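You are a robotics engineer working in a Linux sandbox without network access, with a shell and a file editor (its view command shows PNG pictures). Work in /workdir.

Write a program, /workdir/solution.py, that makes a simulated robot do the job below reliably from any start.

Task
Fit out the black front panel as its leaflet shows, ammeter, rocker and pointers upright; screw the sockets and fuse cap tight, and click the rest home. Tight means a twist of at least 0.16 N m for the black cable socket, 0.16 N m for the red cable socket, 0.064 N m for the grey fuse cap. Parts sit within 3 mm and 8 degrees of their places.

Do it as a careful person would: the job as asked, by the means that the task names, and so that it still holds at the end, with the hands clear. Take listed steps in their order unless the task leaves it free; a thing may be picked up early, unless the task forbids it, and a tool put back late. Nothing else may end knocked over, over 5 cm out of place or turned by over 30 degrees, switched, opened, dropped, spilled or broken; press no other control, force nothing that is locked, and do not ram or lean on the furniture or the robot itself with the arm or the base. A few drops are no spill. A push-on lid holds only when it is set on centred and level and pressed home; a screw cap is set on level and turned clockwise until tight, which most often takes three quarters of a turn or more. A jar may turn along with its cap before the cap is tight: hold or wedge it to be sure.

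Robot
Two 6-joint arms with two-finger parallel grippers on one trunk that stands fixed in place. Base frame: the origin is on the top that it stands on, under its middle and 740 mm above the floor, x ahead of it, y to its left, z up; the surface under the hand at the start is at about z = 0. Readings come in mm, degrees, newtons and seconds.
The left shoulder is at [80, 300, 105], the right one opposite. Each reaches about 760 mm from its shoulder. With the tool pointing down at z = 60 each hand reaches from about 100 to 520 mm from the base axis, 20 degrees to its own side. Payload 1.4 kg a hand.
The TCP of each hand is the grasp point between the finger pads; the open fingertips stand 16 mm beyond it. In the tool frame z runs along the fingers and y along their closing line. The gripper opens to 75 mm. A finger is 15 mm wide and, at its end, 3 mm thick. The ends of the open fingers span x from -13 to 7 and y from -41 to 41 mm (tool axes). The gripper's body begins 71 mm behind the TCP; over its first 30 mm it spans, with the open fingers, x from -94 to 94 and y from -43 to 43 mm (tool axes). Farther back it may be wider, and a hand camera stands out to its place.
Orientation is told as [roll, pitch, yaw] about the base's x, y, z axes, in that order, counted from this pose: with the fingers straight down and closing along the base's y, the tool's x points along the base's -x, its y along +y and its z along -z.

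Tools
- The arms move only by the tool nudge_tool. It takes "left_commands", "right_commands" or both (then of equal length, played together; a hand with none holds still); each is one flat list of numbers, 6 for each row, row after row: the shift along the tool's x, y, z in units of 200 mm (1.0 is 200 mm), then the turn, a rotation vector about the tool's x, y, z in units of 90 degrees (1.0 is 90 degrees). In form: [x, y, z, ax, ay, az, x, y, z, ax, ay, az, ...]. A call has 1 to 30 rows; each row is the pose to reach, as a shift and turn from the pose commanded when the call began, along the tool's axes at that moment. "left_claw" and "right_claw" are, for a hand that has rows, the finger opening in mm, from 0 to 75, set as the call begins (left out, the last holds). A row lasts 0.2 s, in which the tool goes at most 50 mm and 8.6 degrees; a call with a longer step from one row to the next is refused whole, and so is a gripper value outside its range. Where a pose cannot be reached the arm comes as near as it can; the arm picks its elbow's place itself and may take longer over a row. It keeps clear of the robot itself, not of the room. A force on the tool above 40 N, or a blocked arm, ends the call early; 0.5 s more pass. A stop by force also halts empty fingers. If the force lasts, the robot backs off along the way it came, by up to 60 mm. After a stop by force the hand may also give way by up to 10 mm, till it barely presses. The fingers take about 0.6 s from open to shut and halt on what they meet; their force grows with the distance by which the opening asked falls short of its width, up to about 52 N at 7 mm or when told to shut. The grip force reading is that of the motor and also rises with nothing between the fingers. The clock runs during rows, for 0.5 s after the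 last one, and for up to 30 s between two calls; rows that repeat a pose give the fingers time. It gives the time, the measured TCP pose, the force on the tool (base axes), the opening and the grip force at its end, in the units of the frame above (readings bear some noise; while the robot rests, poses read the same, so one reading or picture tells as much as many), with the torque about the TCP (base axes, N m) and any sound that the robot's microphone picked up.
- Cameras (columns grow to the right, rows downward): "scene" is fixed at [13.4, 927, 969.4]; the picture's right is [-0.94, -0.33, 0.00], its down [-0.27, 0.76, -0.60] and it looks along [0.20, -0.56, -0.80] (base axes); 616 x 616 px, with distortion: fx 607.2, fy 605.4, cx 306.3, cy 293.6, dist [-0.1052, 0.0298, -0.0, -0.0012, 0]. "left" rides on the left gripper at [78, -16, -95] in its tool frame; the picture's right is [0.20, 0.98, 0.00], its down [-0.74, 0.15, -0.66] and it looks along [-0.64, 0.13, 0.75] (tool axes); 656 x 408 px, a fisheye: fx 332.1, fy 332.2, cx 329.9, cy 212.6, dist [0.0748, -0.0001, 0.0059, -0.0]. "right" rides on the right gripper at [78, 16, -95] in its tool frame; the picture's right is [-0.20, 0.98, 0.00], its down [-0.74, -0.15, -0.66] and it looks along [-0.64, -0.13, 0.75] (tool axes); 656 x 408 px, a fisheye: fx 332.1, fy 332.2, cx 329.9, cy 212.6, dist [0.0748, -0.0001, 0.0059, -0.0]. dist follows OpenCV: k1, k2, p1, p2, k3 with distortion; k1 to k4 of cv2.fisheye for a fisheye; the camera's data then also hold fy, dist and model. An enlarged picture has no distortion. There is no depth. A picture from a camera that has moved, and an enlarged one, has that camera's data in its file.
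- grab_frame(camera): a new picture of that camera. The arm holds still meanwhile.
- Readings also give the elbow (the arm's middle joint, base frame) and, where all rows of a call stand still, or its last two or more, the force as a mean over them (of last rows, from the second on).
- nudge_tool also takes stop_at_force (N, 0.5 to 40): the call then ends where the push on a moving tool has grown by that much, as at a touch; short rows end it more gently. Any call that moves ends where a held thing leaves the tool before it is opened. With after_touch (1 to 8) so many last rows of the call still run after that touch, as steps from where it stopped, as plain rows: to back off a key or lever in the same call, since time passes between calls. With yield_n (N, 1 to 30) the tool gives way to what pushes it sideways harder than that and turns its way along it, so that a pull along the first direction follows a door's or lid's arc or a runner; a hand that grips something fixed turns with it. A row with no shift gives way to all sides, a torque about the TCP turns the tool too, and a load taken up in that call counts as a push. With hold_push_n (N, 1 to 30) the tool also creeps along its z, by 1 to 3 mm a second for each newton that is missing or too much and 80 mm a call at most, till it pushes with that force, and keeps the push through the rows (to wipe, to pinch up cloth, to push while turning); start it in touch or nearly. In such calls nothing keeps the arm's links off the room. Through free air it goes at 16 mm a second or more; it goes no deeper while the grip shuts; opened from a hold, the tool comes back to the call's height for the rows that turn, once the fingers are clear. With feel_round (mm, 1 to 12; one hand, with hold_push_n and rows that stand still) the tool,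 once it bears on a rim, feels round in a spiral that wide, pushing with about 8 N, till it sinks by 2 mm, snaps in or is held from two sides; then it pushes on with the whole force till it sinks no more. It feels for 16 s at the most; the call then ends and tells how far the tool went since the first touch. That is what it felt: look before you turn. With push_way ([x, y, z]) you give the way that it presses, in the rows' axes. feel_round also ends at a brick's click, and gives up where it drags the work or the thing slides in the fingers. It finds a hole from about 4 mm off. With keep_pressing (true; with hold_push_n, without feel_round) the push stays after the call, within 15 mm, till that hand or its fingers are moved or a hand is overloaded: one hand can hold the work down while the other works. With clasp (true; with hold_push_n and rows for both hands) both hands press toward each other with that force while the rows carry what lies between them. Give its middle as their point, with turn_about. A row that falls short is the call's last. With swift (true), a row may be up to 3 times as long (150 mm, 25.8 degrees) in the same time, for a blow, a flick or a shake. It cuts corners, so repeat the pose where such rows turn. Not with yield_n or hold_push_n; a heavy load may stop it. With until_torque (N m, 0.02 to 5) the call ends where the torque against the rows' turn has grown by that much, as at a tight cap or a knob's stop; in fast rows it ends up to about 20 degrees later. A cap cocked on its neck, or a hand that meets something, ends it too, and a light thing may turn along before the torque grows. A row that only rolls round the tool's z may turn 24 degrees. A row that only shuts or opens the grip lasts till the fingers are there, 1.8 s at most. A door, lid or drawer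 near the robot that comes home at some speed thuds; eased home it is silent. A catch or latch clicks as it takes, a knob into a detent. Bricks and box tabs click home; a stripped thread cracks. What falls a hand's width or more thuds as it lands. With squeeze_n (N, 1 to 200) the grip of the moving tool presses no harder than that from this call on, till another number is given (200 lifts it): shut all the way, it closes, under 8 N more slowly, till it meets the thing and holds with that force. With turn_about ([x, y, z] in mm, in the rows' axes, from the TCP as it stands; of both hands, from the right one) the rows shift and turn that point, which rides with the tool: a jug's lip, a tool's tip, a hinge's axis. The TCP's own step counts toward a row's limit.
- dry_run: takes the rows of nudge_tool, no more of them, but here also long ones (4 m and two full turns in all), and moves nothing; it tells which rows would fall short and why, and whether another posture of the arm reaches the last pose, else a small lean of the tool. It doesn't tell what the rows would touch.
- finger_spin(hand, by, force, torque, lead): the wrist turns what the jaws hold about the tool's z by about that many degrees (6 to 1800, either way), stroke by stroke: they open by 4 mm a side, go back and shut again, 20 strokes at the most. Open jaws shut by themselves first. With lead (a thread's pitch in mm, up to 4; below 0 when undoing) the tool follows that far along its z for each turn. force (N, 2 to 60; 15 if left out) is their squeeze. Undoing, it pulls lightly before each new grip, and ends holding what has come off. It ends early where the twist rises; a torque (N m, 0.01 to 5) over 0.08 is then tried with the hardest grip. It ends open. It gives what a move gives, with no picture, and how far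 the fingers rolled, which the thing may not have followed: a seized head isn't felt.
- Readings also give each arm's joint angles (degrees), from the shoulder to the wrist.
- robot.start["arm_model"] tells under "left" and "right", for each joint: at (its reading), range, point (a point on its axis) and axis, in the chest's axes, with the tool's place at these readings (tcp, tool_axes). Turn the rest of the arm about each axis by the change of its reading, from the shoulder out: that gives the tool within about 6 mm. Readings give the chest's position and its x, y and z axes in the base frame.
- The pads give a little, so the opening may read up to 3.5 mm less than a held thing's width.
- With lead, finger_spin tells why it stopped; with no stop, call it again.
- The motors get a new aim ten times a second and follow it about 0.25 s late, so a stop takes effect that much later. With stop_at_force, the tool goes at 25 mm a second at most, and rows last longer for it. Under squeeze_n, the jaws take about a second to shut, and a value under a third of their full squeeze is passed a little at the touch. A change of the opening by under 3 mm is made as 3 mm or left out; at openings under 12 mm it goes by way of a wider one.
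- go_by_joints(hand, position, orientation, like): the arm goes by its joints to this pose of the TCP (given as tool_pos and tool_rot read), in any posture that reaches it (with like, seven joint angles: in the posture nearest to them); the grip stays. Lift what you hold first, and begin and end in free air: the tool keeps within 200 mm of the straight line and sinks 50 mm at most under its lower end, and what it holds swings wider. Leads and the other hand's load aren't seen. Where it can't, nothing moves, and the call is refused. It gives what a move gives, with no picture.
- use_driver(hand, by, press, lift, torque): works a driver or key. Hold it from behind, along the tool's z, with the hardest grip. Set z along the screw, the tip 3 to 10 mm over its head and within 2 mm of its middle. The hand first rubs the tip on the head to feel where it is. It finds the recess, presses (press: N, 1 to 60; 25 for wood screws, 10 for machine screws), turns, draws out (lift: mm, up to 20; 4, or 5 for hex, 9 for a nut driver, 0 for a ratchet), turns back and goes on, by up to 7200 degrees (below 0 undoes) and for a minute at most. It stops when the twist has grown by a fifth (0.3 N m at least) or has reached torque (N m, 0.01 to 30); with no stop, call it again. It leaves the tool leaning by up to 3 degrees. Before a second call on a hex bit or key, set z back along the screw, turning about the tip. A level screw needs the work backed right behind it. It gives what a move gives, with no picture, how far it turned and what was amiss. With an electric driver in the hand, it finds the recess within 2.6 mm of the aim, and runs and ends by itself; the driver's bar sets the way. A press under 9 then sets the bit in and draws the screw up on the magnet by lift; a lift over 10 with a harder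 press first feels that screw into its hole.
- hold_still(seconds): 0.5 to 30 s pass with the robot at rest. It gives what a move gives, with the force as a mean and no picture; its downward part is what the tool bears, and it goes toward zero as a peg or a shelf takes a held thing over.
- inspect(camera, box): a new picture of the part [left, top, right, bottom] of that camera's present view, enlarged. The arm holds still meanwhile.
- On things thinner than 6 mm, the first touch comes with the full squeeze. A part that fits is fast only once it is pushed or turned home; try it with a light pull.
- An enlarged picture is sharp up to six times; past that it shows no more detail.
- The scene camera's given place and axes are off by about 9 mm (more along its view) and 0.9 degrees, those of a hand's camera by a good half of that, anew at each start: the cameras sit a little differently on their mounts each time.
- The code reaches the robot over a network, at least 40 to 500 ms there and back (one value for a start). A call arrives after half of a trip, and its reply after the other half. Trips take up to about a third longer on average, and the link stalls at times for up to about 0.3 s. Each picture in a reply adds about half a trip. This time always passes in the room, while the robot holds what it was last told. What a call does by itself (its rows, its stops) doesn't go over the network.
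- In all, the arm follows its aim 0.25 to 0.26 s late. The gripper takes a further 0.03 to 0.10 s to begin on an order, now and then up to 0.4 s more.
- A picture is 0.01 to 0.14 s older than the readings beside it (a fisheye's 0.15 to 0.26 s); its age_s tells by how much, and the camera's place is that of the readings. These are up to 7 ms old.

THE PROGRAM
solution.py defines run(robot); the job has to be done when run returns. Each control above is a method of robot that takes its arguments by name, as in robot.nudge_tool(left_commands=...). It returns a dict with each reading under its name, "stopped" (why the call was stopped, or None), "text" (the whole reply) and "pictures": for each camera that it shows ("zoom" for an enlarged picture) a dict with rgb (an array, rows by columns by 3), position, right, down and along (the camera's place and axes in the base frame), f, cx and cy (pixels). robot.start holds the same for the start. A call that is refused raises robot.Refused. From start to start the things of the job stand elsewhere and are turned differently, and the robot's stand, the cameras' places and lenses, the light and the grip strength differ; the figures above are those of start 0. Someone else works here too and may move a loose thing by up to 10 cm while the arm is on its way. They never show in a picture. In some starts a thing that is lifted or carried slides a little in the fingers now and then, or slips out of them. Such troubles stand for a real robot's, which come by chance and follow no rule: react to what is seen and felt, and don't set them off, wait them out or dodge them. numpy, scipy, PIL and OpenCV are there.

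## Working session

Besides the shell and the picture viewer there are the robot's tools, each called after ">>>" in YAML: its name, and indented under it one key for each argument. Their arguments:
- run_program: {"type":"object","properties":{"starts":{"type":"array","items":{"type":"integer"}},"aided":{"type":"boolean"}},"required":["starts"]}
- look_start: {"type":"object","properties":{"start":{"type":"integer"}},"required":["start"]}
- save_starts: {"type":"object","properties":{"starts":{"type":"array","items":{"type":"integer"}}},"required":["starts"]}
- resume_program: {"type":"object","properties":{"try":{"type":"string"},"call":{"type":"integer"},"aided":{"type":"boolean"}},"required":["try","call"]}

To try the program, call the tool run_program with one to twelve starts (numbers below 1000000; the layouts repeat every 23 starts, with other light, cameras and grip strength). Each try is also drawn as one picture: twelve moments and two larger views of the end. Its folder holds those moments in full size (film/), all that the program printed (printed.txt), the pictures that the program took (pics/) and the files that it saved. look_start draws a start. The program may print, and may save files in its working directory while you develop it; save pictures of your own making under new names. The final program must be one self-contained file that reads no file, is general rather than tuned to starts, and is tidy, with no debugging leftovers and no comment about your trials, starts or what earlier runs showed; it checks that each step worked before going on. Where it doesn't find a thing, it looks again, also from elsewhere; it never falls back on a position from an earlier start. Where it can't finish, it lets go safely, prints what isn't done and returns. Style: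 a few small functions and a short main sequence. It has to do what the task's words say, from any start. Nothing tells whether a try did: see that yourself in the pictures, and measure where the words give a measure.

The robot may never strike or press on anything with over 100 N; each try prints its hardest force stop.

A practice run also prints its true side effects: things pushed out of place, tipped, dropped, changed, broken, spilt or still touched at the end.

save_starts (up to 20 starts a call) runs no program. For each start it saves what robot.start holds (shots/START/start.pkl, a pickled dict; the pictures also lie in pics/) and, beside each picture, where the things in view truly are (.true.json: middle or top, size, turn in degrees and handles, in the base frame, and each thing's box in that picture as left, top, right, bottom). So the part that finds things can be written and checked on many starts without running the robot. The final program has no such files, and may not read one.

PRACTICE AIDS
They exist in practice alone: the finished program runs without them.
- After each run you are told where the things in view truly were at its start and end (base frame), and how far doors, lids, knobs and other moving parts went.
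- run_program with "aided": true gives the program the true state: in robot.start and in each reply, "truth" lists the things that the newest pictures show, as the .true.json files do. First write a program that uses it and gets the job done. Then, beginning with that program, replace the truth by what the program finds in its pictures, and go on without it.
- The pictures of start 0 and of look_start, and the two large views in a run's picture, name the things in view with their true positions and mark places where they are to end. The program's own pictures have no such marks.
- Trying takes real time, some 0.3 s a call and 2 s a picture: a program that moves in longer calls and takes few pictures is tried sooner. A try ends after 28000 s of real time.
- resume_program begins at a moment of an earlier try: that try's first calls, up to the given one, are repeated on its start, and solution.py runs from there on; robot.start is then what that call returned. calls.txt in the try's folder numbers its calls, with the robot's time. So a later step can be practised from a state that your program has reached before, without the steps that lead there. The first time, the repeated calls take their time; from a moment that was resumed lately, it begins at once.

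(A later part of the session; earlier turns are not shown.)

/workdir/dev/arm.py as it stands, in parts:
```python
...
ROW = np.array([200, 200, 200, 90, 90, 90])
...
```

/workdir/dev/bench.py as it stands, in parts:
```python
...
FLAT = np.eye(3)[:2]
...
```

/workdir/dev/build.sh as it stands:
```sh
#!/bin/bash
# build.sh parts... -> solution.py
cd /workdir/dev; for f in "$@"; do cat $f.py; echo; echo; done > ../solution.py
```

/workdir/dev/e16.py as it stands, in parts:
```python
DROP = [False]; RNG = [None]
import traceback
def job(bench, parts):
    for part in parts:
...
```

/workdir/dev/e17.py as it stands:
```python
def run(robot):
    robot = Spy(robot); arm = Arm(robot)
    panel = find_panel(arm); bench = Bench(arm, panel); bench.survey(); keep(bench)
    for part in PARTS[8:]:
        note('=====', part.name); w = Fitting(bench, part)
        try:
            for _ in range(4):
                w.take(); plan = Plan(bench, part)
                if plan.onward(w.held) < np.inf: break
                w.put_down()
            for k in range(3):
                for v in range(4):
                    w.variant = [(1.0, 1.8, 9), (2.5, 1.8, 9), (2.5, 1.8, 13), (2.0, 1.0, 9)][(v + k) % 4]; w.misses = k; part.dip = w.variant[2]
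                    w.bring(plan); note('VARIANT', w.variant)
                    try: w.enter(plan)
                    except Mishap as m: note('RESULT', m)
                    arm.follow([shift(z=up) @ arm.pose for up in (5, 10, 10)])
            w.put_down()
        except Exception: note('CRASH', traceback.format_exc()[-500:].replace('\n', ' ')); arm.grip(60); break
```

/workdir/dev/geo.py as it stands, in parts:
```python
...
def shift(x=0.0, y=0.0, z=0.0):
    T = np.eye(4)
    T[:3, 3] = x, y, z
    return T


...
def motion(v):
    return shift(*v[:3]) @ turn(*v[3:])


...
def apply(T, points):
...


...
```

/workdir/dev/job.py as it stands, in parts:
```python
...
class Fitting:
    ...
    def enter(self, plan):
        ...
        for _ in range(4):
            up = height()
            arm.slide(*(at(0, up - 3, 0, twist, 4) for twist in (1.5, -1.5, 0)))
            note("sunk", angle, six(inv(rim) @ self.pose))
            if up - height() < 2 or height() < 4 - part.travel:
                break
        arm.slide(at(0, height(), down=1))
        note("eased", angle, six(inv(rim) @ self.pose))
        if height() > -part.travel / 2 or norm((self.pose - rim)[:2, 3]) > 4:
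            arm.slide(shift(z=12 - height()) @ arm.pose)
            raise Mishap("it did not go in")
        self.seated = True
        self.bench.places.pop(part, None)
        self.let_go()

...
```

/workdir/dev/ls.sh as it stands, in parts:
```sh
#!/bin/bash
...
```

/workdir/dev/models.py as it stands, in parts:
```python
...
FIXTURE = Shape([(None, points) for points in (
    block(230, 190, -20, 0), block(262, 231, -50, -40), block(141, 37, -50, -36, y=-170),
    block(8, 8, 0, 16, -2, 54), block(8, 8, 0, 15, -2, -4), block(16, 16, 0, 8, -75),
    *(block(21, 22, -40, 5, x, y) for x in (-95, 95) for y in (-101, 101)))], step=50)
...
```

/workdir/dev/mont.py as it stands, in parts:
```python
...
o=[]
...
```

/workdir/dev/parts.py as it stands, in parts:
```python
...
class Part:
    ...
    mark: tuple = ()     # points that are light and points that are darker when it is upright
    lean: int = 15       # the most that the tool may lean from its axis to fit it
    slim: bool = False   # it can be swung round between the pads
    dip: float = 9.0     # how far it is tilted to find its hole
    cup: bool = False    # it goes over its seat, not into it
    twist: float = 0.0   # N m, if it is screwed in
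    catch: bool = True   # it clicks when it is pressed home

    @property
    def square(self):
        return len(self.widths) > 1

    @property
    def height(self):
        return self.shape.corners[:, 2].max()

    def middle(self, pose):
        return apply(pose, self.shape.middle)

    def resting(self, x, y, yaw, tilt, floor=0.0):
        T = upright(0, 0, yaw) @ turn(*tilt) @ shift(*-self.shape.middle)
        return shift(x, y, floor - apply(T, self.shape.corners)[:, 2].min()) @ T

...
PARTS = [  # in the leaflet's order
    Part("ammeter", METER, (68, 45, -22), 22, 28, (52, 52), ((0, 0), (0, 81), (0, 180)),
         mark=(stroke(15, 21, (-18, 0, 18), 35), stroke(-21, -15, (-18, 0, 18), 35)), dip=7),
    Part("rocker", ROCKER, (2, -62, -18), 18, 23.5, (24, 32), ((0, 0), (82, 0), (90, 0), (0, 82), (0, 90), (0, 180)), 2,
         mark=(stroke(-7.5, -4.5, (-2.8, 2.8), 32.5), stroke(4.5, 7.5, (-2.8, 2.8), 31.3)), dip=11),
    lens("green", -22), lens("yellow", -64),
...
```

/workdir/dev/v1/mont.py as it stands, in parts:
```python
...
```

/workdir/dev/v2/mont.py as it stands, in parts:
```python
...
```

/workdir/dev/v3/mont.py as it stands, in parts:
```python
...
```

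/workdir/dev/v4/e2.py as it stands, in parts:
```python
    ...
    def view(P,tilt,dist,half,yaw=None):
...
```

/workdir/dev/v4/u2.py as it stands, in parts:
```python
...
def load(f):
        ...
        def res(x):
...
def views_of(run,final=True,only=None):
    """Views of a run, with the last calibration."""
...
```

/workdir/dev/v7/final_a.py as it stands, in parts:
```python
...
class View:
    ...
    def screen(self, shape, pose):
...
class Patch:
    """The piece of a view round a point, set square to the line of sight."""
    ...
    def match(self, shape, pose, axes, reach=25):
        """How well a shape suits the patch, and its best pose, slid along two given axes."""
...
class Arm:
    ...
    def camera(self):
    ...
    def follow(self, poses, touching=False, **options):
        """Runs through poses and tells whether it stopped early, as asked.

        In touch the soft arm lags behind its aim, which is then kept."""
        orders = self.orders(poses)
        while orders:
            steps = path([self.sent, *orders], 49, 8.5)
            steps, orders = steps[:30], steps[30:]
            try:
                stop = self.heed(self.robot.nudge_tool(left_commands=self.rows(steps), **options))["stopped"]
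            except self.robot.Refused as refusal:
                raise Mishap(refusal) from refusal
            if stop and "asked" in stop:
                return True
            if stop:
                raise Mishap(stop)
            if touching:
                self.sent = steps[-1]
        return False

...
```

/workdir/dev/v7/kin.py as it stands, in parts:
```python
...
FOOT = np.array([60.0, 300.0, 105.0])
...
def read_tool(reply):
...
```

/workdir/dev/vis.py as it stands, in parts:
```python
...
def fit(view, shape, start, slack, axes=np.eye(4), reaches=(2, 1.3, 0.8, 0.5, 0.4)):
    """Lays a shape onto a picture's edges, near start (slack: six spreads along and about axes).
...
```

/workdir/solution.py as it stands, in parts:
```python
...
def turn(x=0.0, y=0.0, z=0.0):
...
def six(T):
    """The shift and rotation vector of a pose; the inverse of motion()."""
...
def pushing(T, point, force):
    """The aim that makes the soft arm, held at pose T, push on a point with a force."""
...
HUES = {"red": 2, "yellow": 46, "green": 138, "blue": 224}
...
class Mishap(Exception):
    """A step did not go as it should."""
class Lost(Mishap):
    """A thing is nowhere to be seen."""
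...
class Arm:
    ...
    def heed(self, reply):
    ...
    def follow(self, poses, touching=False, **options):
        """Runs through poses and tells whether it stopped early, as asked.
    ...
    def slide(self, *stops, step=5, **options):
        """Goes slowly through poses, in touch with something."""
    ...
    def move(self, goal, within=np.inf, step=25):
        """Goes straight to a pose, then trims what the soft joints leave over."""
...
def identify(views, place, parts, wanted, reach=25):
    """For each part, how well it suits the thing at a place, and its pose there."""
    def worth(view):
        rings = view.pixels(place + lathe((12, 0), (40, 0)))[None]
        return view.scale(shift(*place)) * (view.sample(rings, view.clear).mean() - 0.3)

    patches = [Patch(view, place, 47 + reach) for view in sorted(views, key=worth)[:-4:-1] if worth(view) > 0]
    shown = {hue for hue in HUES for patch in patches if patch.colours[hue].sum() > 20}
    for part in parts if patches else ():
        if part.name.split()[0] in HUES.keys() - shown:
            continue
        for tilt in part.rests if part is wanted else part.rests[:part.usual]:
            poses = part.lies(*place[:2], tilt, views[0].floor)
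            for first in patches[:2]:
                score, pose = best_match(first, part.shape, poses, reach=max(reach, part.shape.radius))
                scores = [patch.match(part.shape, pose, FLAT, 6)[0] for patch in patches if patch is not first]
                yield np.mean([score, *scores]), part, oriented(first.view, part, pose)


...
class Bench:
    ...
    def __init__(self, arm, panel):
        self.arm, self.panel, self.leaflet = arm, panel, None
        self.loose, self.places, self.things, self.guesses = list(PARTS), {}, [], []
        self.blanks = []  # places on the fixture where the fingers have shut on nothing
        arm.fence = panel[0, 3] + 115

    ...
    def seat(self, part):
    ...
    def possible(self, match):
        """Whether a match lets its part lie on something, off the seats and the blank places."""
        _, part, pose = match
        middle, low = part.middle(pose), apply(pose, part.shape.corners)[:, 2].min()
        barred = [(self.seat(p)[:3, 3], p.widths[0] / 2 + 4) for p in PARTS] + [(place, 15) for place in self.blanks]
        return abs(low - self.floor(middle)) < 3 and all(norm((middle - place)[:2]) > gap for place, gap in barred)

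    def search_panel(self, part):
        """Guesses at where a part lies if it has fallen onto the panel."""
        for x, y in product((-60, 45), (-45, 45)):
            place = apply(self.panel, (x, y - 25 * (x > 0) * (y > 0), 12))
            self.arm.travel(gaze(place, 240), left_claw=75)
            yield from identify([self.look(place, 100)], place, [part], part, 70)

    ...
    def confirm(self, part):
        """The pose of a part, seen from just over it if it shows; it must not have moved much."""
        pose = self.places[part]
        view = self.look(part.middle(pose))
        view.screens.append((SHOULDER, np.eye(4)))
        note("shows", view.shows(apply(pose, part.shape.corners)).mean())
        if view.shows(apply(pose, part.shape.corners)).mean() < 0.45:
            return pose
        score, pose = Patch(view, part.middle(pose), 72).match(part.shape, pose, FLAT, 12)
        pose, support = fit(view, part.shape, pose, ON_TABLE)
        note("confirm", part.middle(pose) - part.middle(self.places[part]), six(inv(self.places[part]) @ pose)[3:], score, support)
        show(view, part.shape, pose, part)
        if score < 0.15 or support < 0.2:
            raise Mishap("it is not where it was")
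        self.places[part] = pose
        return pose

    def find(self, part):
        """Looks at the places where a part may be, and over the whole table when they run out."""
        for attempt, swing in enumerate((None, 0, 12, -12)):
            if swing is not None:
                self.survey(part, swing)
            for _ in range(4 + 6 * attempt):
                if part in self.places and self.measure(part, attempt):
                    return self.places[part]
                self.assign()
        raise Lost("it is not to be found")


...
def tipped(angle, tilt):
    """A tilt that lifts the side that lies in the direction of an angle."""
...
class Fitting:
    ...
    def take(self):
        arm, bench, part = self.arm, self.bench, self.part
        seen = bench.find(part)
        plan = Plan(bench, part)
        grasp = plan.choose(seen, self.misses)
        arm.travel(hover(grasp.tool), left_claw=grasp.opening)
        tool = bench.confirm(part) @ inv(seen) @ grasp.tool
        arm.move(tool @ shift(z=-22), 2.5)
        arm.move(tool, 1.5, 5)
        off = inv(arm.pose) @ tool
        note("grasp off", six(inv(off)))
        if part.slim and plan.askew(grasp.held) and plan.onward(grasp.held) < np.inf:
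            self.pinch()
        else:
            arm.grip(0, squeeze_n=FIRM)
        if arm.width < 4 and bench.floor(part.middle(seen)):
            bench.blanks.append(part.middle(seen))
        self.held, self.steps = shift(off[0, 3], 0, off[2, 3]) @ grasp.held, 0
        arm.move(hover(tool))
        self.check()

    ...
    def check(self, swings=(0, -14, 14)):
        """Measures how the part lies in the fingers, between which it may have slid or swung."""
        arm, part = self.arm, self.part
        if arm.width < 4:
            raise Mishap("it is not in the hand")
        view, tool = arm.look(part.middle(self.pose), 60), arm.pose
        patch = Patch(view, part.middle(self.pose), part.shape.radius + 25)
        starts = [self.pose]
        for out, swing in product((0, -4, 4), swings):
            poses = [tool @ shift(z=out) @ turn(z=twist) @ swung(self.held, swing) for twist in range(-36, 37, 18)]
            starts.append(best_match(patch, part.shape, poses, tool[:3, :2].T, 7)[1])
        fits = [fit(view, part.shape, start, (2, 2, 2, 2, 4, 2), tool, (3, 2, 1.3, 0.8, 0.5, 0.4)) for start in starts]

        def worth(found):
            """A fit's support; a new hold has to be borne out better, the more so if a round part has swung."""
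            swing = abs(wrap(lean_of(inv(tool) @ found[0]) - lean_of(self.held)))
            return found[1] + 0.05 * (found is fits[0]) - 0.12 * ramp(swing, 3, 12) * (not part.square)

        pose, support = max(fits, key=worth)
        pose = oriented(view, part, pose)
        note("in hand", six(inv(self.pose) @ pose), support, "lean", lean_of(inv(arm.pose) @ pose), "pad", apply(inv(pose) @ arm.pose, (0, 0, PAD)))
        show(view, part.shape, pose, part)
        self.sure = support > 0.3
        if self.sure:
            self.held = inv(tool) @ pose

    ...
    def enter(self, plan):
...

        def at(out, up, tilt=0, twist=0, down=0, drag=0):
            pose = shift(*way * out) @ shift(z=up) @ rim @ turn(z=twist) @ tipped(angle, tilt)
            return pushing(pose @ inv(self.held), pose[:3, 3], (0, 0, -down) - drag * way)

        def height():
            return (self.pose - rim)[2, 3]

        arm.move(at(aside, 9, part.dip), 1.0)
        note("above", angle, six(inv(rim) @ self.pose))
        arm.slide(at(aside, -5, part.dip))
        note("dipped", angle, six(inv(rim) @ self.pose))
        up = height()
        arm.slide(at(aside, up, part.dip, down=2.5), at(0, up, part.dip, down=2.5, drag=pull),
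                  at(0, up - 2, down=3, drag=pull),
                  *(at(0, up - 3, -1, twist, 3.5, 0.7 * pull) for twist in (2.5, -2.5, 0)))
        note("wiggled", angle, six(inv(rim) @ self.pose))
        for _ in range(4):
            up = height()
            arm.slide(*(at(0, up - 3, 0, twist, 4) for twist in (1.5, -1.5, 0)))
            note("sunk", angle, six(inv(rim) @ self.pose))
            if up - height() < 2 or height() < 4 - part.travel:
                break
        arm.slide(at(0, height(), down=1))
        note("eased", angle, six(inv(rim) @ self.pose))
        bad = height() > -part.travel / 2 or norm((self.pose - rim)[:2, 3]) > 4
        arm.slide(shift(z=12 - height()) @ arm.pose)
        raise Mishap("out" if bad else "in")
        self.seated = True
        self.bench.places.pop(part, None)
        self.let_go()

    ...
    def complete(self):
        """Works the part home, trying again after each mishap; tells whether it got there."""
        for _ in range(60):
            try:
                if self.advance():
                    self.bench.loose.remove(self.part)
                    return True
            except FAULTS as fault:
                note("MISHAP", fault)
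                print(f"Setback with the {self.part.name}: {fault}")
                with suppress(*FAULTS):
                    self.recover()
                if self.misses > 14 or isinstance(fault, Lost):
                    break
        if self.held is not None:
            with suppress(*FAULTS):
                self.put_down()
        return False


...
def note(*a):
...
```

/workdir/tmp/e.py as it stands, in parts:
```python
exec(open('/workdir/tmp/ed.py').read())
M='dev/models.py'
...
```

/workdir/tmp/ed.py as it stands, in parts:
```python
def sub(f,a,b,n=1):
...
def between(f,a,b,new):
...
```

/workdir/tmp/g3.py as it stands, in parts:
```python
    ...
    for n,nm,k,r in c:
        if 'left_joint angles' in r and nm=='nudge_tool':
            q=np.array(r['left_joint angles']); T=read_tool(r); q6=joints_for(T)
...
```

```bash
cd /workdir; grep -l feel_round dev/*.py dev/v?/*.py; ls runs/032_start6/pics | tail -2; python3 dev/mont.py tmp/o.png 3 1 runs/032_start6/s036_redknob.png runs/032_start6/s038_redknob.png runs/032_start6/pics/$(ls runs/032_start6/pics | grep png | tail -1)
```

```text
050_zoom.json
050_zoom.png
```

View /workdir/tmp/o.png

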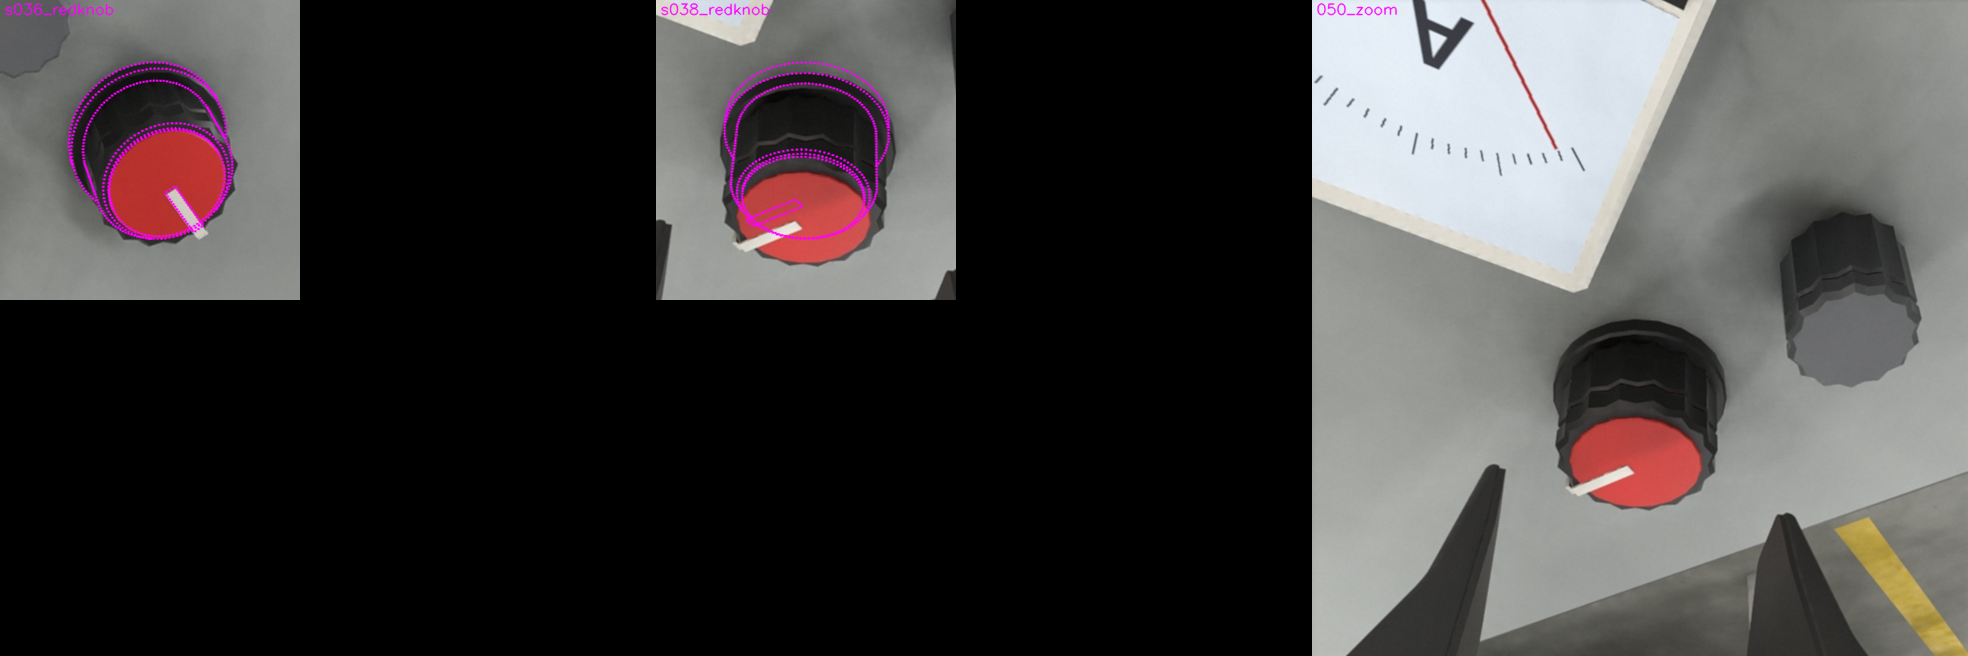

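```bash
cd /workdir; cat > tmp/q26.py <<'E'
import sys; A=sys.argv[1:]; sys.argv=['x']
exec(open('/workdir/dev/u2.py').read())
import re
def vec(s): return np.array(re.findall(r'-?\d+\.?\d*',s),float)
OUT=[]
for d in sorted(sum((glob.glob(f'runs/{a}') for a in A[1:]),[])):
    run=d.split('/')[1];P=pickle.load(open(sorted(glob.glob(d+'/state*.pkl'))[0],'rb'))['panel'];items=[]
    for l in open(d+'/log.txt'):
        l=l[8:].strip()
        if l.startswith('====='): part=[p for p in PARTS if p.name==l[6:]][0]
        m=re.match(r'#(\d+) inspect',l)
        if m: n=int(m[1])
        if l.startswith('at ['): at=vec(l)
        if l.startswith('confirm') and at[4]>.99 and not part.square and abs(at[3])<2: items.append((n,part,at,vec(l)))
    V={v.n:v for v in views_of(run,final=False,only=[i[0] for i in items])}
    for n,part,at,c in items:
        v=V[n];v.screen(FIXTURE,P);mid=apply(P,at[:3]);T=part.resting(*mid[:2],at[5],(0,0));eye=v.camera[:3,3];res=[]
        for up in (-12,-8,-4,0,4,8,12,16):
            T1=shift(*(eye-mid)*up/(eye-mid)[2])@T
            s,T2=Patch(v,part.middle(T1),72).match(part.shape,T1,FLAT,12);T3,sup=fit(v,part.shape,T2,(4,4,3,1,1,10));res.append((s+sup,s,sup,*(part.middle(T3)-mid)))
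        b=max(res);OUT.append((run,n,part.name,norm(mid[:2]-FOOT[:2]),c[-2],c[-1],*b[1:]))
pickle.dump(OUT,open(A[0],'wb'))
E
(OMP_NUM_THREADS=1 python3 tmp/q26.py tmp/q26a.pkl '031_*' '032_*' > tmp/a.txt 2>&1 &) ; OMP_NUM_THREADS=1 python3 tmp/q26.py tmp/q26b.pkl '029_*' '027_*'; sleep 5; cat tmp/a.txt; python3 - <<'E'
import pickle,numpy as np
D=sum((pickle.load(open(f'/workdir/tmp/q26{k}.pkl','rb')) for k in 'ab'),[])
r=np.array([d[3] for d in D]);z=np.array([d[-1] for d in D])
for a,b in ((0,150),(150,200),(200,250),(250,300),(300,350),(350,400),(400,450),(450,600)):
    m=(r>=a)&(r<b);print(a,b,m.sum(),np.percentile(z[m],(0,10,50,90,100)).round(1))
for d in D:
    if abs(d[-1])>4.5 or d[4]<.25: print(d[:3],np.round(d[3:],2))
E
```

```text
0 150 22 [-1.2 -0.6 -0.1  0.5  1.7]
150 200 47 [-1.4 -1.   0.4  2.1  3.8]
200 250 55 [-3.  -1.5  0.1  1.5  3.5]
250 300 34 [-1.3 -0.3  0.3  2.3  3. ]
300 350 25 [-0.8  0.2  0.6  2.6  3. ]
350 400 31 [-2.1 -0.7  0.5  2.7  8.7]
400 450 22 [-0.4  0.1  1.3  3.3  3.7]
450 600 37 [-5.4  0.   2.3  3.5 12. ]
('031_start245', 336, 'red socket') [ 4.7079e+02  3.8000e-01  3.7000e-01  4.4000e-01  4.4000e-01 -6.3300e+00
  3.5100e+00 -5.3600e+00]
('032_start6', 38, 'red knob') [5.2122e+02 2.2000e-01 2.2000e-01 3.4000e-01 2.5000e-01 3.9400e+00
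 4.5600e+00 1.1980e+01]
('027_start10', 478, 'fuse') [171.3    0.21   0.58   0.22   0.58   0.23  -1.99  -1.28]
('027_start9', 455, 'fuse cap') [ 3.6931e+02  1.0000e-02  3.0000e-02  1.0000e-02  3.0000e-02  8.3900e+00
 -3.2800e+00  8.7400e+00]
('029_start13', 732, 'black socket') [ 3.3604e+02  1.0000e-02  1.0000e-02  1.0000e-02  1.0000e-02 -1.1070e+01
  5.6900e+00  4.3000e-01]
```

```bash
cd /workdir; python3 - <<'E'
import pickle,glob,numpy as np
np.set_printoptions(precision=2,suppress=True,linewidth=200)
for r in ('027_start6','028_start6','029_start6','032_start6'):
    st=pickle.load(open(sorted(glob.glob(f'runs/{r}/state*.pkl'))[0],'rb'));print(r,st['errors'],len(st['sightings']))
E
A=1 dev/ls.sh 029_start6 "===== red knob" | cut -c1-420; A=1 dev/ls.sh 029_start6 "===== fuse cap" | cut -c1-420|head -2;  grep "#3[5-9] " runs/032_start6/log.txt | cut -c1-200; cat dev/panel.py
```

```text
027_start6 [ 0.   -0.25  0.09  2.93  2.41  0.35  0.03  0.04  0.48  0.35 -1.33 -6.02 -4.14  0.09  0.15  0.14 -2.34 -0.18 -0.43] 8

 ===== red knob | red knob 0.63 red knob 0.35 red  | at [67 264 -37] low 1.44 t 1.0 y -0.27 0.41 | plan 6.0 5.3 lean 15.0 tilt 15.2 pad [0. -0. 11.] open 44.6 direct | shows 1.0 | confirm [0.2 1.4 0.8] [0.3 0.0 1.8] 0.6 0.49 | grasp off [0.1 -0.1 0.3 0.0 0.1 -0.0] | in hand [-2.83 -2.06 2.21 -1.39 1.29 -0.49] 0.44 lean 16.89 pad [2.61 1.86 8.55] | in hand [0.23 0.26 0.23 2.18 -1.82 -2.48] 0.56 lean 14.06 pad [2.56 2.
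#631 ===== blue knob | blue knob 0.64 blue knob 0.36 bl | at [-203 -34 -39] low -0.02 t 1.0 y -77.74 0.56 | plan 3.6 2.5 lean 0.0 tilt 0.3 pad [-0. 0. 11.] open 37.8 direct | shows 1.0 | confirm [0.7 -1.0 -0.1] [-0.3 0.5 -0.3] 0.6 0.58 | grasp off [0.5 -0.0 0.6 -0.0 0.1 0.0] | in hand [-0.27 0.85 0.98 -1.14 0.27 0.23] 0.59 lean 1.0 pad [-0.18 -1.45 9.39] | in hand [0.11 0.04 -0.32 -0.24 0.05 0.59] 0.63 lean 1.2 pad [

 ===== fuse cap | fuse cap 0.41 fuse cap 0.36 red  | at [20 258 -40] low -0.1 t 1.0 y 1.01 0.39 | plan 5.4 4.4 lean 0.0 tilt 0.4 pad [-0. 0. 12.] open 35.5 direct | shows 1.0 | confirm [-1.4 -1.1 -0.4] [-0.4 -0.0 -1.1] 0.4 0.42 | grasp off [-0.0 -0.8 -2.1 0.3 -0.0 -0.0] | in hand [-0.24 -1.49 -0.19 -0.49 -0.77 -0.09] 0.53 lean 0.92 pad [0.39 1.39 14.32] | in hand [0.09 -0.05 0.28 -0.09 0.22 -0.06] 0.37 lean 0.77 pad 
[  173] #35 nudge_ 26 {'left_claw': 75} t 97.9 [410.9, 662.3, 120.2] F [2.4, 1.2, 0.9] Tz 0.02 w 74.9 0.1 
[  177] #36 inspect
[  187] #37 nudge_ 27 {'left_claw': np.float64(44.60000000000028)} t 105.3 [434.2, 669.9, 75.1] F [-2.2, -2.5, -0.3] Tz -0.03 w 44.8 0.0 
[  190] #38 inspect
[  192] #39 nudge_ 5  t 107.6 [430.5, 672.3, 28.6] F [-1.2, -2.2, 0.7] Tz -0.02 w 44.8 0.0 
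# ---------------------------------------------------------------- the panel

PANEL_VIEWS = [(290, 10, 0, 0), (200, 0, 0, 0), (210, 0, -20, 75), (210, 25, 5, 90),
               (250, 10, 20, 30), (200, 0, 15, -70), (220, 25, -10, -80), (240, 25, -15, 0)]


def darkest_patch(view):
    """Where a dark slab of the panel's size lies on the lighter table."""
    xs, ys = np.arange(0, 700, 4.0), np.arange(0, 800, 4.0)
    cells = np.stack(np.meshgrid(xs, ys, [PANEL_TOP], indexing="ij"), -1).reshape(-1, 3)
    seen = view.shows(cells).reshape(len(xs), -1)
    grey = view.sample(view.pixels(cells).reshape(len(xs), -1, 2)).max(2)
    dark = np.where(grey < 0.62 * np.percentile(grey[seen], 75), 1.0, -1.0) * seen
    inner, outer = (cv2.boxFilter(dark, -1, size, normalize=False) for size in ((47, 57), (67, 77)))
    score = (2 * inner - outer) * np.outer(abs(xs - 330) < 130, abs(ys - 400) < 200)
    i, j = np.unravel_index(score.argmax(), dark.shape)
    return shift(xs[i], ys[j], PANEL_TOP)


def sight_panel(arm, view, guess, doubt):
    """Fits the panel near a guess that may be off by doubt mm; a good fit counts as a sighting."""
    rng, best = np.random.default_rng(0), (guess, 0.0)
    for k in range(1 + int(doubt / 2)):
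        start = guess @ shift(*rng.normal(size=2) * doubt * min(k, 1))
        start = align(view, PANEL, start, doubt * np.array([1, 1, 0.4, 0.17, 0.17, 0.17]))
        found = fit(view, PANEL, start, (30, 30, 20, 6, 6, 6), reaches=(3, 2, 1.5, 1, 0.5, 0.5))
        best = max(best, found, key=lambda pair: pair[1])
        if best[1] > 0.72:
            break
    note("panel", six(best[0]), best[1], k)
    if best[1] < 0.6:
        return None
    arm.sightings.append((arm.read, inv(best[0]) @ view.camera))
    return best[0]


def find_panel(arm):
    """Finds the panel, and calibrates the arm by looking at it from several sides."""
    panel, middle = None, np.array([330, 400, PANEL_TOP])
    for stance in PANEL_VIEWS * 2:
        arm.travel(gaze(middle, *stance), left_claw=75)
        view = arm.look()
        guess = darkest_patch(view) if panel is None else panel
        seen = sight_panel(arm, view, guess, 16 / (1 + len(arm.sightings)))
        if seen is not None:
            panel = arm.calibrate(seen)
            middle = panel[:3, 3]
        if len(arm.sightings) == len(PANEL_VIEWS):
            break
    if len(arm.sightings) < 4:
        raise Lost("the panel is not to be found")
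    return panelTraceback (most recent call last):
  File "<stdin>", line 4, in <module>
IndexError: list index out of range
```

```bash
cd /workdir; cat > tmp/q27.py <<'E'
import sys; A=sys.argv[1:]; sys.argv=['x']
exec(open('/workdir/dev/u2.py').read())
C=pickle.load(open('runs/032_start6/calls.pkl','rb'));R={r['n']:r for r in pickle.load(open('runs/032_start6/recs.pkl','rb'))};last=None
for n,name,k,r in C:
    if n<34: 
        if name=='nudge_tool': last=read_tool(r)
        continue
    if name=='nudge_tool':
        rows=np.reshape(k['left_commands'],(-1,6))*ROW;T=[last@motion(x) for x in rows];last=read_tool(r)
        print(n,'asked',np.array([t[:3,3] for t in T[-5:]]).round(0).tolist(),'got',last[:3,3],r['left_joint angles'],r['clock'],repr(r['text'][:100]))
    elif n in R: print(n,name,R[n]['read'][:3,3],R[n]['lens'].get('age_s'),r.get('clock'))
E
python3 tmp/q27.py; cat dev/kin.py | sed -n 1,96p | grep -n "def " 
```

```text
34 grab_frame [178.51 276.79 154.1 ] 0.195 None
35 asked [[416.0, 638.0, 152.0], [412.0, 664.0, 145.0], [412.0, 664.0, 135.0], [412.0, 664.0, 126.0], [412.0, 664.0, 126.0]] got [410.9 662.3 120.2] [-41.2, 42.4, 0.0, 49.0, 74.0, 89.2, -86.5] 97.9 'clock: 97.9\nleft_tool_pos: [410.9, 662.3, 120.2]\nleft_tool_rot: [14.5, -1.7, -45.6]\nleft_ft_force: ['
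36 inspect [410.58 662.37 119.57] 0.223 None
37 asked [[410.0, 646.0, 119.0], [419.0, 655.0, 104.0], [427.0, 664.0, 88.0], [434.0, 671.0, 72.0], [434.0, 671.0, 72.0]] got [434.2 669.9  75.1] [-45.2, 62.9, 0.0, 19.5, 78.6, 88.2, -1.1] 105.3 'clock: 105.3\nleft_tool_pos: [434.2, 669.9, 75.1]\nleft_tool_rot: [-1.4, -18.9, 44.0]\nleft_ft_force: ['
38 inspect [434.92 670.56  75.93] 0.2 None
39 asked [[429.0, 666.0, 52.0], [430.0, 669.0, 45.0], [431.0, 671.0, 37.0], [432.0, 673.0, 30.0], [432.0, 673.0, 30.0]] got [430.5 672.3  28.6] [-45.8, 69.9, 0.0, 16.2, 79.5, 87.6, -1.3] 107.6 'clock: 107.6\nleft_tool_pos: [430.5, 672.3, 28.6]\nleft_tool_rot: [-2.0, -14.4, 44.4]\nleft_ft_force: ['
13:def links(q):
21:def tool_at(q):
25:def joints_for(T):
41:def slack_of(q):
46:def own_room(q, opening):
57:def loads(q):
71:def pushing(T, point, force):
79:def downward(position, yaw, tilt=0.0):
84:def read_tool(reply):
90:def read_camera(picture):
```

```bash
cd /workdir; grep -h "confirm" runs/02[79]_*/log.txt runs/03[12]_*/log.txt | python3 -c "
import sys,re,numpy as np
R=np.array([re.findall(r'-?\d+\.?\d*',l[8:]) for l in sys.stdin],float);d=np.hypot(R[:,0],R[:,1]);print(len(R),np.percentile(d,(50,90,99)))
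print([(round(float(x)),float(a),float(b)) for x,a,b in zip(d,R[:,-2],R[:,-1]) if x>6 or a<.2 or b<.3])"
```

```text
663 [ 1.77724506  6.99288927 17.72496458]
[(6, 0.4, 0.39), (6, 0.01, 0.04), (7, 0.44, 0.44), (14, 0.01, 0.03), (13, 0.01, 0.03), (8, 0.21, 0.3), (6, 0.35, 0.27), (13, 0.34, 0.13), (6, 0.36, 0.28), (6, 0.37, 0.26), (5, 0.34, 0.28), (14, 0.34, 0.17), (7, 0.38, 0.35), (4, 0.3, 0.27), (1, 0.28, 0.26), (13, 0.1, 0.26), (13, 0.01, 0.01), (13, 0.07, 0.18), (9, 0.34, 0.34), (11, 0.19, 0.21), (6, 0.34, 0.28), (6, 0.34, 0.3), (6, 0.37, 0.31), (5, 0.36, 0.28), (7, 0.34, 0.27), (7, 0.38, 0.24), (6, 0.35, 0.29), (5, 0.34, 0.28), (1, 0.28, 0.24), (14, 0.01, 0.03), (8, 0.01, 0.03), (11, 0.01, 0.05), (13, 0.47, 0.52), (11, 0.49, 0.38), (9, 0.13, 0.23), (12, 0.14, 0.26), (13, 0.12, 0.28), (7, 0.2, 0.32), (10, 0.19, 0.31), (12, 0.16, 0.24), (11, 0.18, 0.15), (4, 0.15, 0.22), (12, 0.16, 0.29), (9, 0.14, 0.25), (4, 0.37, 0.29), (9, 0.31, 0.39), (1, 0.31, 0.24), (18, 0.11, 0.23), (8, 0.09, 0.34), (8, 0.09, 0.33), (9, 0.09, 0.37), (8, 0.09, 0.33), (8, 0.12, 0.27), (8, 0.08, 0.38), (7, 0.12, 0.24), (8, 0.12, 0.28), (11, 0.08, 0.22), (9, 0.12, 0.28), (6, 0.13, 0.26), (8, 0.13, 0.31), (9, 0.14, 0.31), (11, 0.01, 0.04), (7, 0.3, 0.4), (8, 0.4, 0.38), (2, 0.16, 0.2), (1, 0.17, 0.22), (5, 0.24, 0.29), (7, 0.05, 0.12), (5, 0.29, 0.24), (23, 0.06, 0.12), (12, 0.18, 0.15), (2, 0.24, 0.22), (6, 0.45, 0.43), (17, 0.13, 0.19), (24, 0.08, 0.19), (11, 0.11, 0.2), (18, 0.13, 0.19), (25, 0.07, 0.21), (10, 0.11, 0.28), (13, 0.2, 0.28), (25, 0.07, 0.25), (31, 0.06, 0.16), (13, 0.26, 0.3), (17, 0.13, 0.13), (11, 0.17, 0.22), (24, 0.31, 0.32), (12, 0.34, 0.39), (8, 0.39, 0.32), (7, 0.36, 0.29), (7, 0.38, 0.34), (8, 0.38, 0.36), (8, 0.39, 0.23), (7, 0.37, 0.34), (6, 0.38, 0.25), (7, 0.38, 0.33), (8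, 0.34, 0.32), (13, 0.01, 0.01), (7, 0.14, 0.22), (7, 0.13, 0.32), (7, 0.12, 0.31), (8, 0.14, 0.3), (8, 0.16, 0.24), (5, 0.0, 0.01), (7, 0.38, 0.37), (11, 0.01, 0.02), (17, 0.22, 0.22)]
```

```bash
cd /workdir; python3 - <<'E'
import glob,re,numpy as np,subprocess
F=[]
for f in sorted(glob.glob('runs/029_*/log.txt')+glob.glob('runs/031_*/log.txt')):
    out=[]
    for l in open(f):
        l=l[8:].strip()
        if l.startswith('====='): part=l[6:]
        m=re.match(r'#(\d+) inspect',l)
        if m: n=int(m[1])
        if l.startswith('shows'): sh=l[6:]
        if l.startswith('confirm'):
            v=np.array(re.findall(r'-?\d+\.?\d*',l),float)
            if v[-2]>.02 and (v[-2]<.25 or np.hypot(*v[:2])>9): out.append(f'{part[:3]}{n}:{np.hypot(*v[:2]):.0f}/{v[-2]}/{v[-1]}/{sh}');F.append((f[:-7]+f"s{n:03d}_{part.replace(' ','')}.png"))
    if out: print(f[5:-8],' '.join(out))
import cv2
ims=[]
for f in F:
    im=cv2.resize(np.uint8(255*(cv2.imread(f)/255.)**.7),(170,170),interpolation=cv2.INTER_AREA);cv2.putText(im,f[5:8]+'_'+f.split('start')[1][:-4].replace('/s',' ')[:9],(2,12),0,.4,(0,0,255));ims.append(im)
ims=ims[:40]
while len(ims)%10: ims.append(ims[0]*0)
cv2.imwrite('tmp/o.png',np.vstack([np.hstack(ims[k:k+10]) for k in range(0,len(ims),10)]))
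E
```

```text
029_start11 fus551:8/0.21/0.3/0.79 fus692:13/0.34/0.13/0.84 fus789:14/0.34/0.17/0.75
029_start13 roc268:13/0.1/0.26/0.92 fus1084:2/0.23/0.35/0.5
029_start18 roc70:13/0.07/0.18/1.0 fus577:11/0.19/0.21/0.5
029_start2 yel257:13/0.47/0.52/1.0 yel297:11/0.49/0.38/1.0 fus620:9/0.13/0.23/1.0 fus625:12/0.14/0.26/1.0 fus632:13/0.12/0.28/1.0 fus642:7/0.2/0.32/0.78 fus656:10/0.19/0.31/0.76 fus705:12/0.16/0.24/1.0 fus721:11/0.18/0.15/1.0 fus726:4/0.15/0.22/1.0 fus766:12/0.16/0.29/1.0 fus855:9/0.14/0.25/1.0
029_start3 roc164:18/0.11/0.23/0.92 roc171:8/0.09/0.34/0.92 roc176:8/0.09/0.33/0.92 roc181:9/0.09/0.37/0.92 roc186:8/0.09/0.33/0.92 roc191:8/0.12/0.27/0.92 roc196:8/0.08/0.38/0.92 roc201:7/0.12/0.24/0.92 roc206:8/0.12/0.28/0.92 roc211:11/0.08/0.22/0.92 roc216:9/0.12/0.28/0.92 roc221:6/0.13/0.26/0.92 roc226:8/0.13/0.31/0.92 roc231:9/0.14/0.31/0.92 fus884:2/0.16/0.2/1.0 fus896:1/0.17/0.22/1.0 blu1343:5/0.24/0.29/0.85 blu1353:7/0.05/0.12/0.91 blu1368:23/0.06/0.12/0.49
029_start4 red688:12/0.18/0.15/0.83 red783:2/0.24/0.22/0.79
029_start8 roc152:17/0.13/0.19/0.92 roc157:24/0.08/0.19/0.92 roc162:11/0.11/0.2/0.92 roc167:18/0.13/0.19/0.92 roc172:25/0.07/0.21/0.92 roc177:10/0.11/0.28/0.92 roc183:13/0.2/0.28/0.92 roc193:25/0.07/0.25/0.92 roc198:31/0.06/0.16/0.92 roc204:13/0.26/0.3/0.92 roc215:17/0.13/0.13/0.92 roc220:11/0.17/0.22/0.92 fus591:24/0.31/0.32/0.8 fus642:12/0.34/0.39/0.77
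031_start231 gre331:7/0.14/0.22/0.85 gre339:7/0.13/0.32/0.7 gre346:7/0.12/0.31/0.71 gre353:8/0.14/0.3/0.72 gre360:8/0.16/0.24/0.79
```

View /workdir/tmp/o.png

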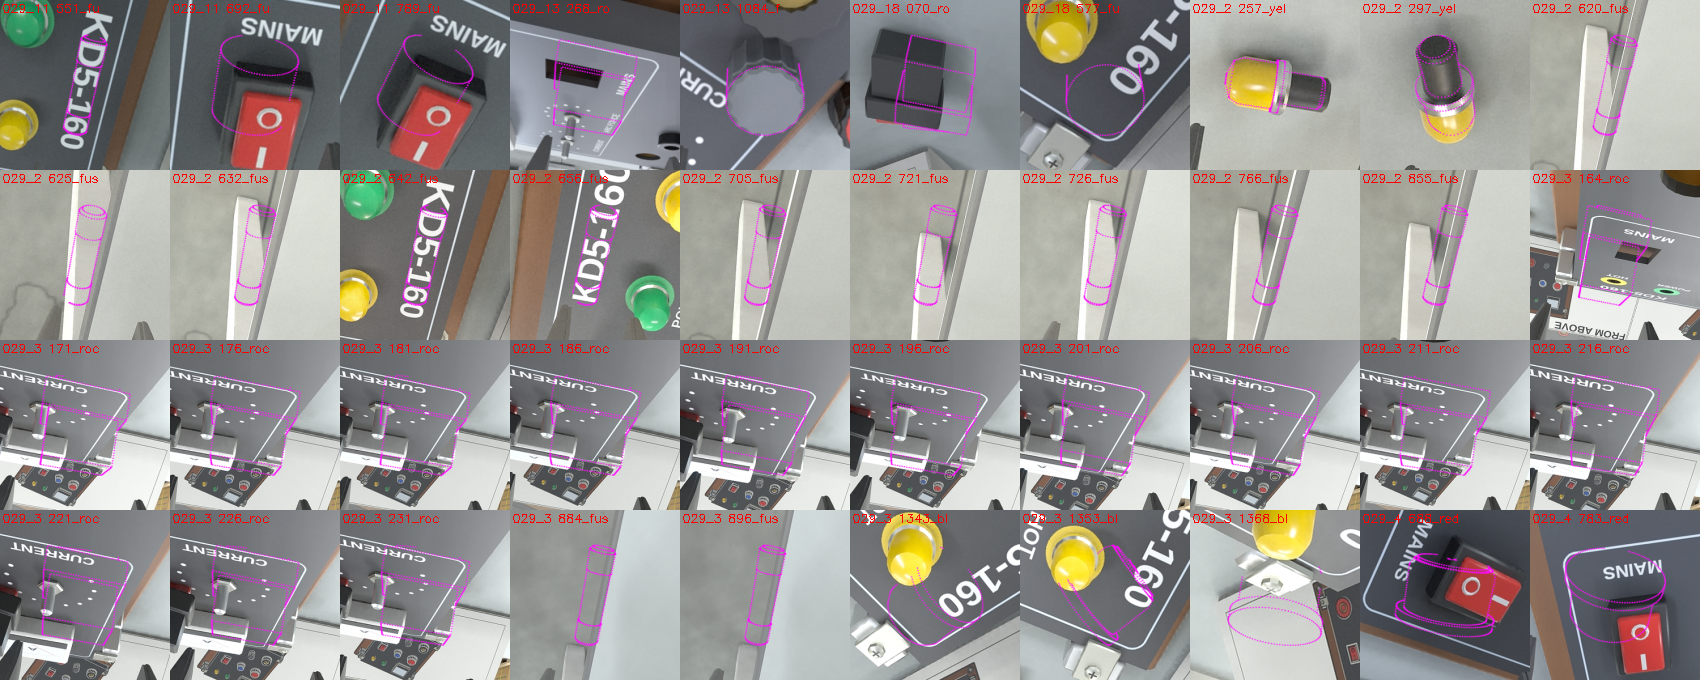

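```bash
cd /workdir; python3 dev/mont.py tmp/o.png 6 0.8 $(ls runs/031_start231/s3{29,31,37,39,58,60}_greenlens.png 2>/dev/null); dev/ls.sh 031_start231 "===== green lens" "/===== yellow/" | tr '|' '\n' | grep -B3 -m2 "not where" | cut -c1-150
```

```text
 plan 8.9 7.3 lean 90.0 tilt -5.3 pad [0. 0. 23.5] open 29.7 direct 
 shows 0.85 
 confirm [1.2 -7.1 -0.0] [5.1 -0.1 0.4] 0.1 0.22 
 MISHAP it is not where it was 
--
 plan 11.4 5.9 lean 95.0 tilt -0.4 pad [-0. -0. 23.5] open 29.7 direct 
 shows 0.7 
 confirm [-1.2 -6.6 0.0] [-2.5 0.0 -0.2] 0.1 0.32 
 MISHAP it is not where it was 
```

View /workdir/tmp/o.png

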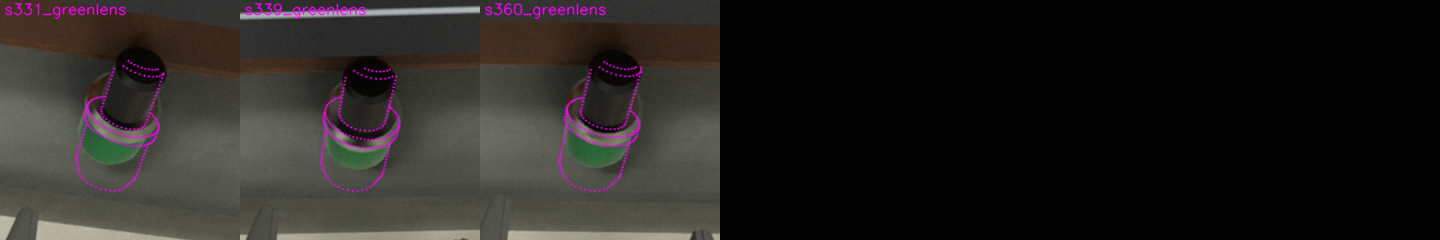

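```bash
cd /workdir; python3 - <<'E'
exec(open('tmp/ed.py').read())
sub('dev/parts.py','''    @property
    def height(self):''','''    @property
    def hue(self):
        """The vivid colour in its name, if there is one."""
        return next((hue for hue in HUES if hue in self.name), None)

    @property
    def height(self):''')
sub(B,'''        if part.name.split()[0] in HUES.keys() - shown:
''','''        if part.hue and part.hue not in shown:
''')
sub(B,"        self.blanks = []  # places on the fixture where the fingers have shut on nothing\n","        self.blanks = []  # one place for each time that the hand went for a part in vain\n")
between(B,'''        """Whether a match lets''','''    def search_panel''','''        """Whether a match lets its part lie on something, off the seats and where the hand went in vain."""
        _, part, pose = match
        middle, low = part.middle(pose), apply(pose, part.shape.corners)[:, 2].min()
        floor, blanks = self.floor(middle), sum(norm((middle - place)[:2]) < 15 for place in self.blanks)
        seated = any(norm((middle - self.seat(p)[:3, 3])[:2]) < p.widths[0] / 2 + 4 for p in PARTS)
        return abs(low - floor) < 3 and not seated and blanks < (1 if floor else 3)

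''')
sub(B,'''        if score < 0.15 or support < 0.2:
''','''        if score < (0.1 if part.hue and not view.floor else 0.15) or support < 0.2:
            self.blanks.append(part.middle(self.places[part]))
''')
sub(B,'''        raise Lost("it is not to be found")''','''        self.blanks = []
        raise Lost("it is not to be found")''')
sub(J,"        if arm.width < 4 and bench.floor(part.middle(seen)):\n","        if arm.width < 4:\n")
sub(J,"        for _ in range(60):\n","        for _ in range(80):\n")
sub(J,'''                if self.misses > 14 or isinstance(fault, Lost):
                    break
''','''                self.misses += 9 * isinstance(fault, Lost)
                if self.misses > 19:
                    break
''')
s=open('dev/e17.py').read()
s='import traceback\n'+s.replace("[(1.0, 1.8, 9), (2.5, 1.8, 9), (2.5, 1.8, 13), (2.0, 1.0, 9)][(v + k) % 4]; w.misses = k; part.dip = w.variant[2]","'ABCD'[(v + k) % 4]; w.misses = k")
open('dev/e17.py','w').write(s)
E
dev/build.sh geo kin vis models parts match arm panel bench plan job tail e17; python3 - <<'E'
exec(open('tmp/ed.py').read())
S='solution.py'
between(S,"        arm.move(at(aside, 9, part.dip), 1.0)\n",'''        for _ in range(4):
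            up = height()''','''        tilt = dict(A=part.dip, B=0, C=5, D=4)[self.variant]; aside = dict(A=1, B=0, C=0.5, D=0)[self.variant]
        arm.move(at(aside, 9, tilt), 1.0)
        arm.slide(at(aside, -5 if self.variant in 'AD' else -1, tilt))
        note("dipped", angle, six(inv(rim) @ self.pose))
        up = height()
        if self.variant == 'A':
            arm.slide(at(aside, up, part.dip, down=2.5), at(0, up, part.dip, down=2.5, drag=pull),
                  at(0, up - 2, down=3, drag=pull),
                  *(at(0, up - 3, -1, twist, 3.5, 0.7 * pull) for twist in (2.5, -2.5, 0)))
        elif self.variant == 'D':
            def spot(k):
                a, r = 30 * k, 0.8 + 3.2 * k / 60
                pose = shift(r * np.cos(np.radians(a)), r * np.sin(np.radians(a)), up - 2) @ rim @ turn(z=3 * np.sin(k * 1.9)) @ tipped(a, 4)
                return pushing(pose @ inv(self.held), pose[:3, 3], (0, 0, -2.5))
            for k0 in range(0, 60, 6):
                if height() < -3: break
                arm.follow([spot(k) for k in range(k0, k0 + 6)], True)
            note('spiral', k0, six(inv(rim) @ self.pose))
        elif up > -3:
            r = arm.heed(arm.robot.nudge_tool(left_commands=[0.0] * 18, hold_push_n=4, feel_round=3, push_way=(arm.sent[:3, :3].T @ (0, 0, -1)).tolist()))
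        note("wiggled", angle, six(inv(rim) @ self.pose))
''')
sub(S,"""        if height() > -part.travel / 2 or norm((self.pose - rim)[:2, 3]) > 4:
            arm.slide(shift(z=12 - height()) @ arm.pose)
            raise Mishap("it did not go in")
""","""        bad = height() > -part.travel / 2 or norm((self.pose - rim)[:2, 3]) > 4
        arm.slide(shift(z=12 - height()) @ arm.pose)
        raise Mishap("out" if bad else "in")
""")
E
python3 -c "compile(open('/workdir/solution.py').read(),'s','exec')"
```

```text
(no output)
```

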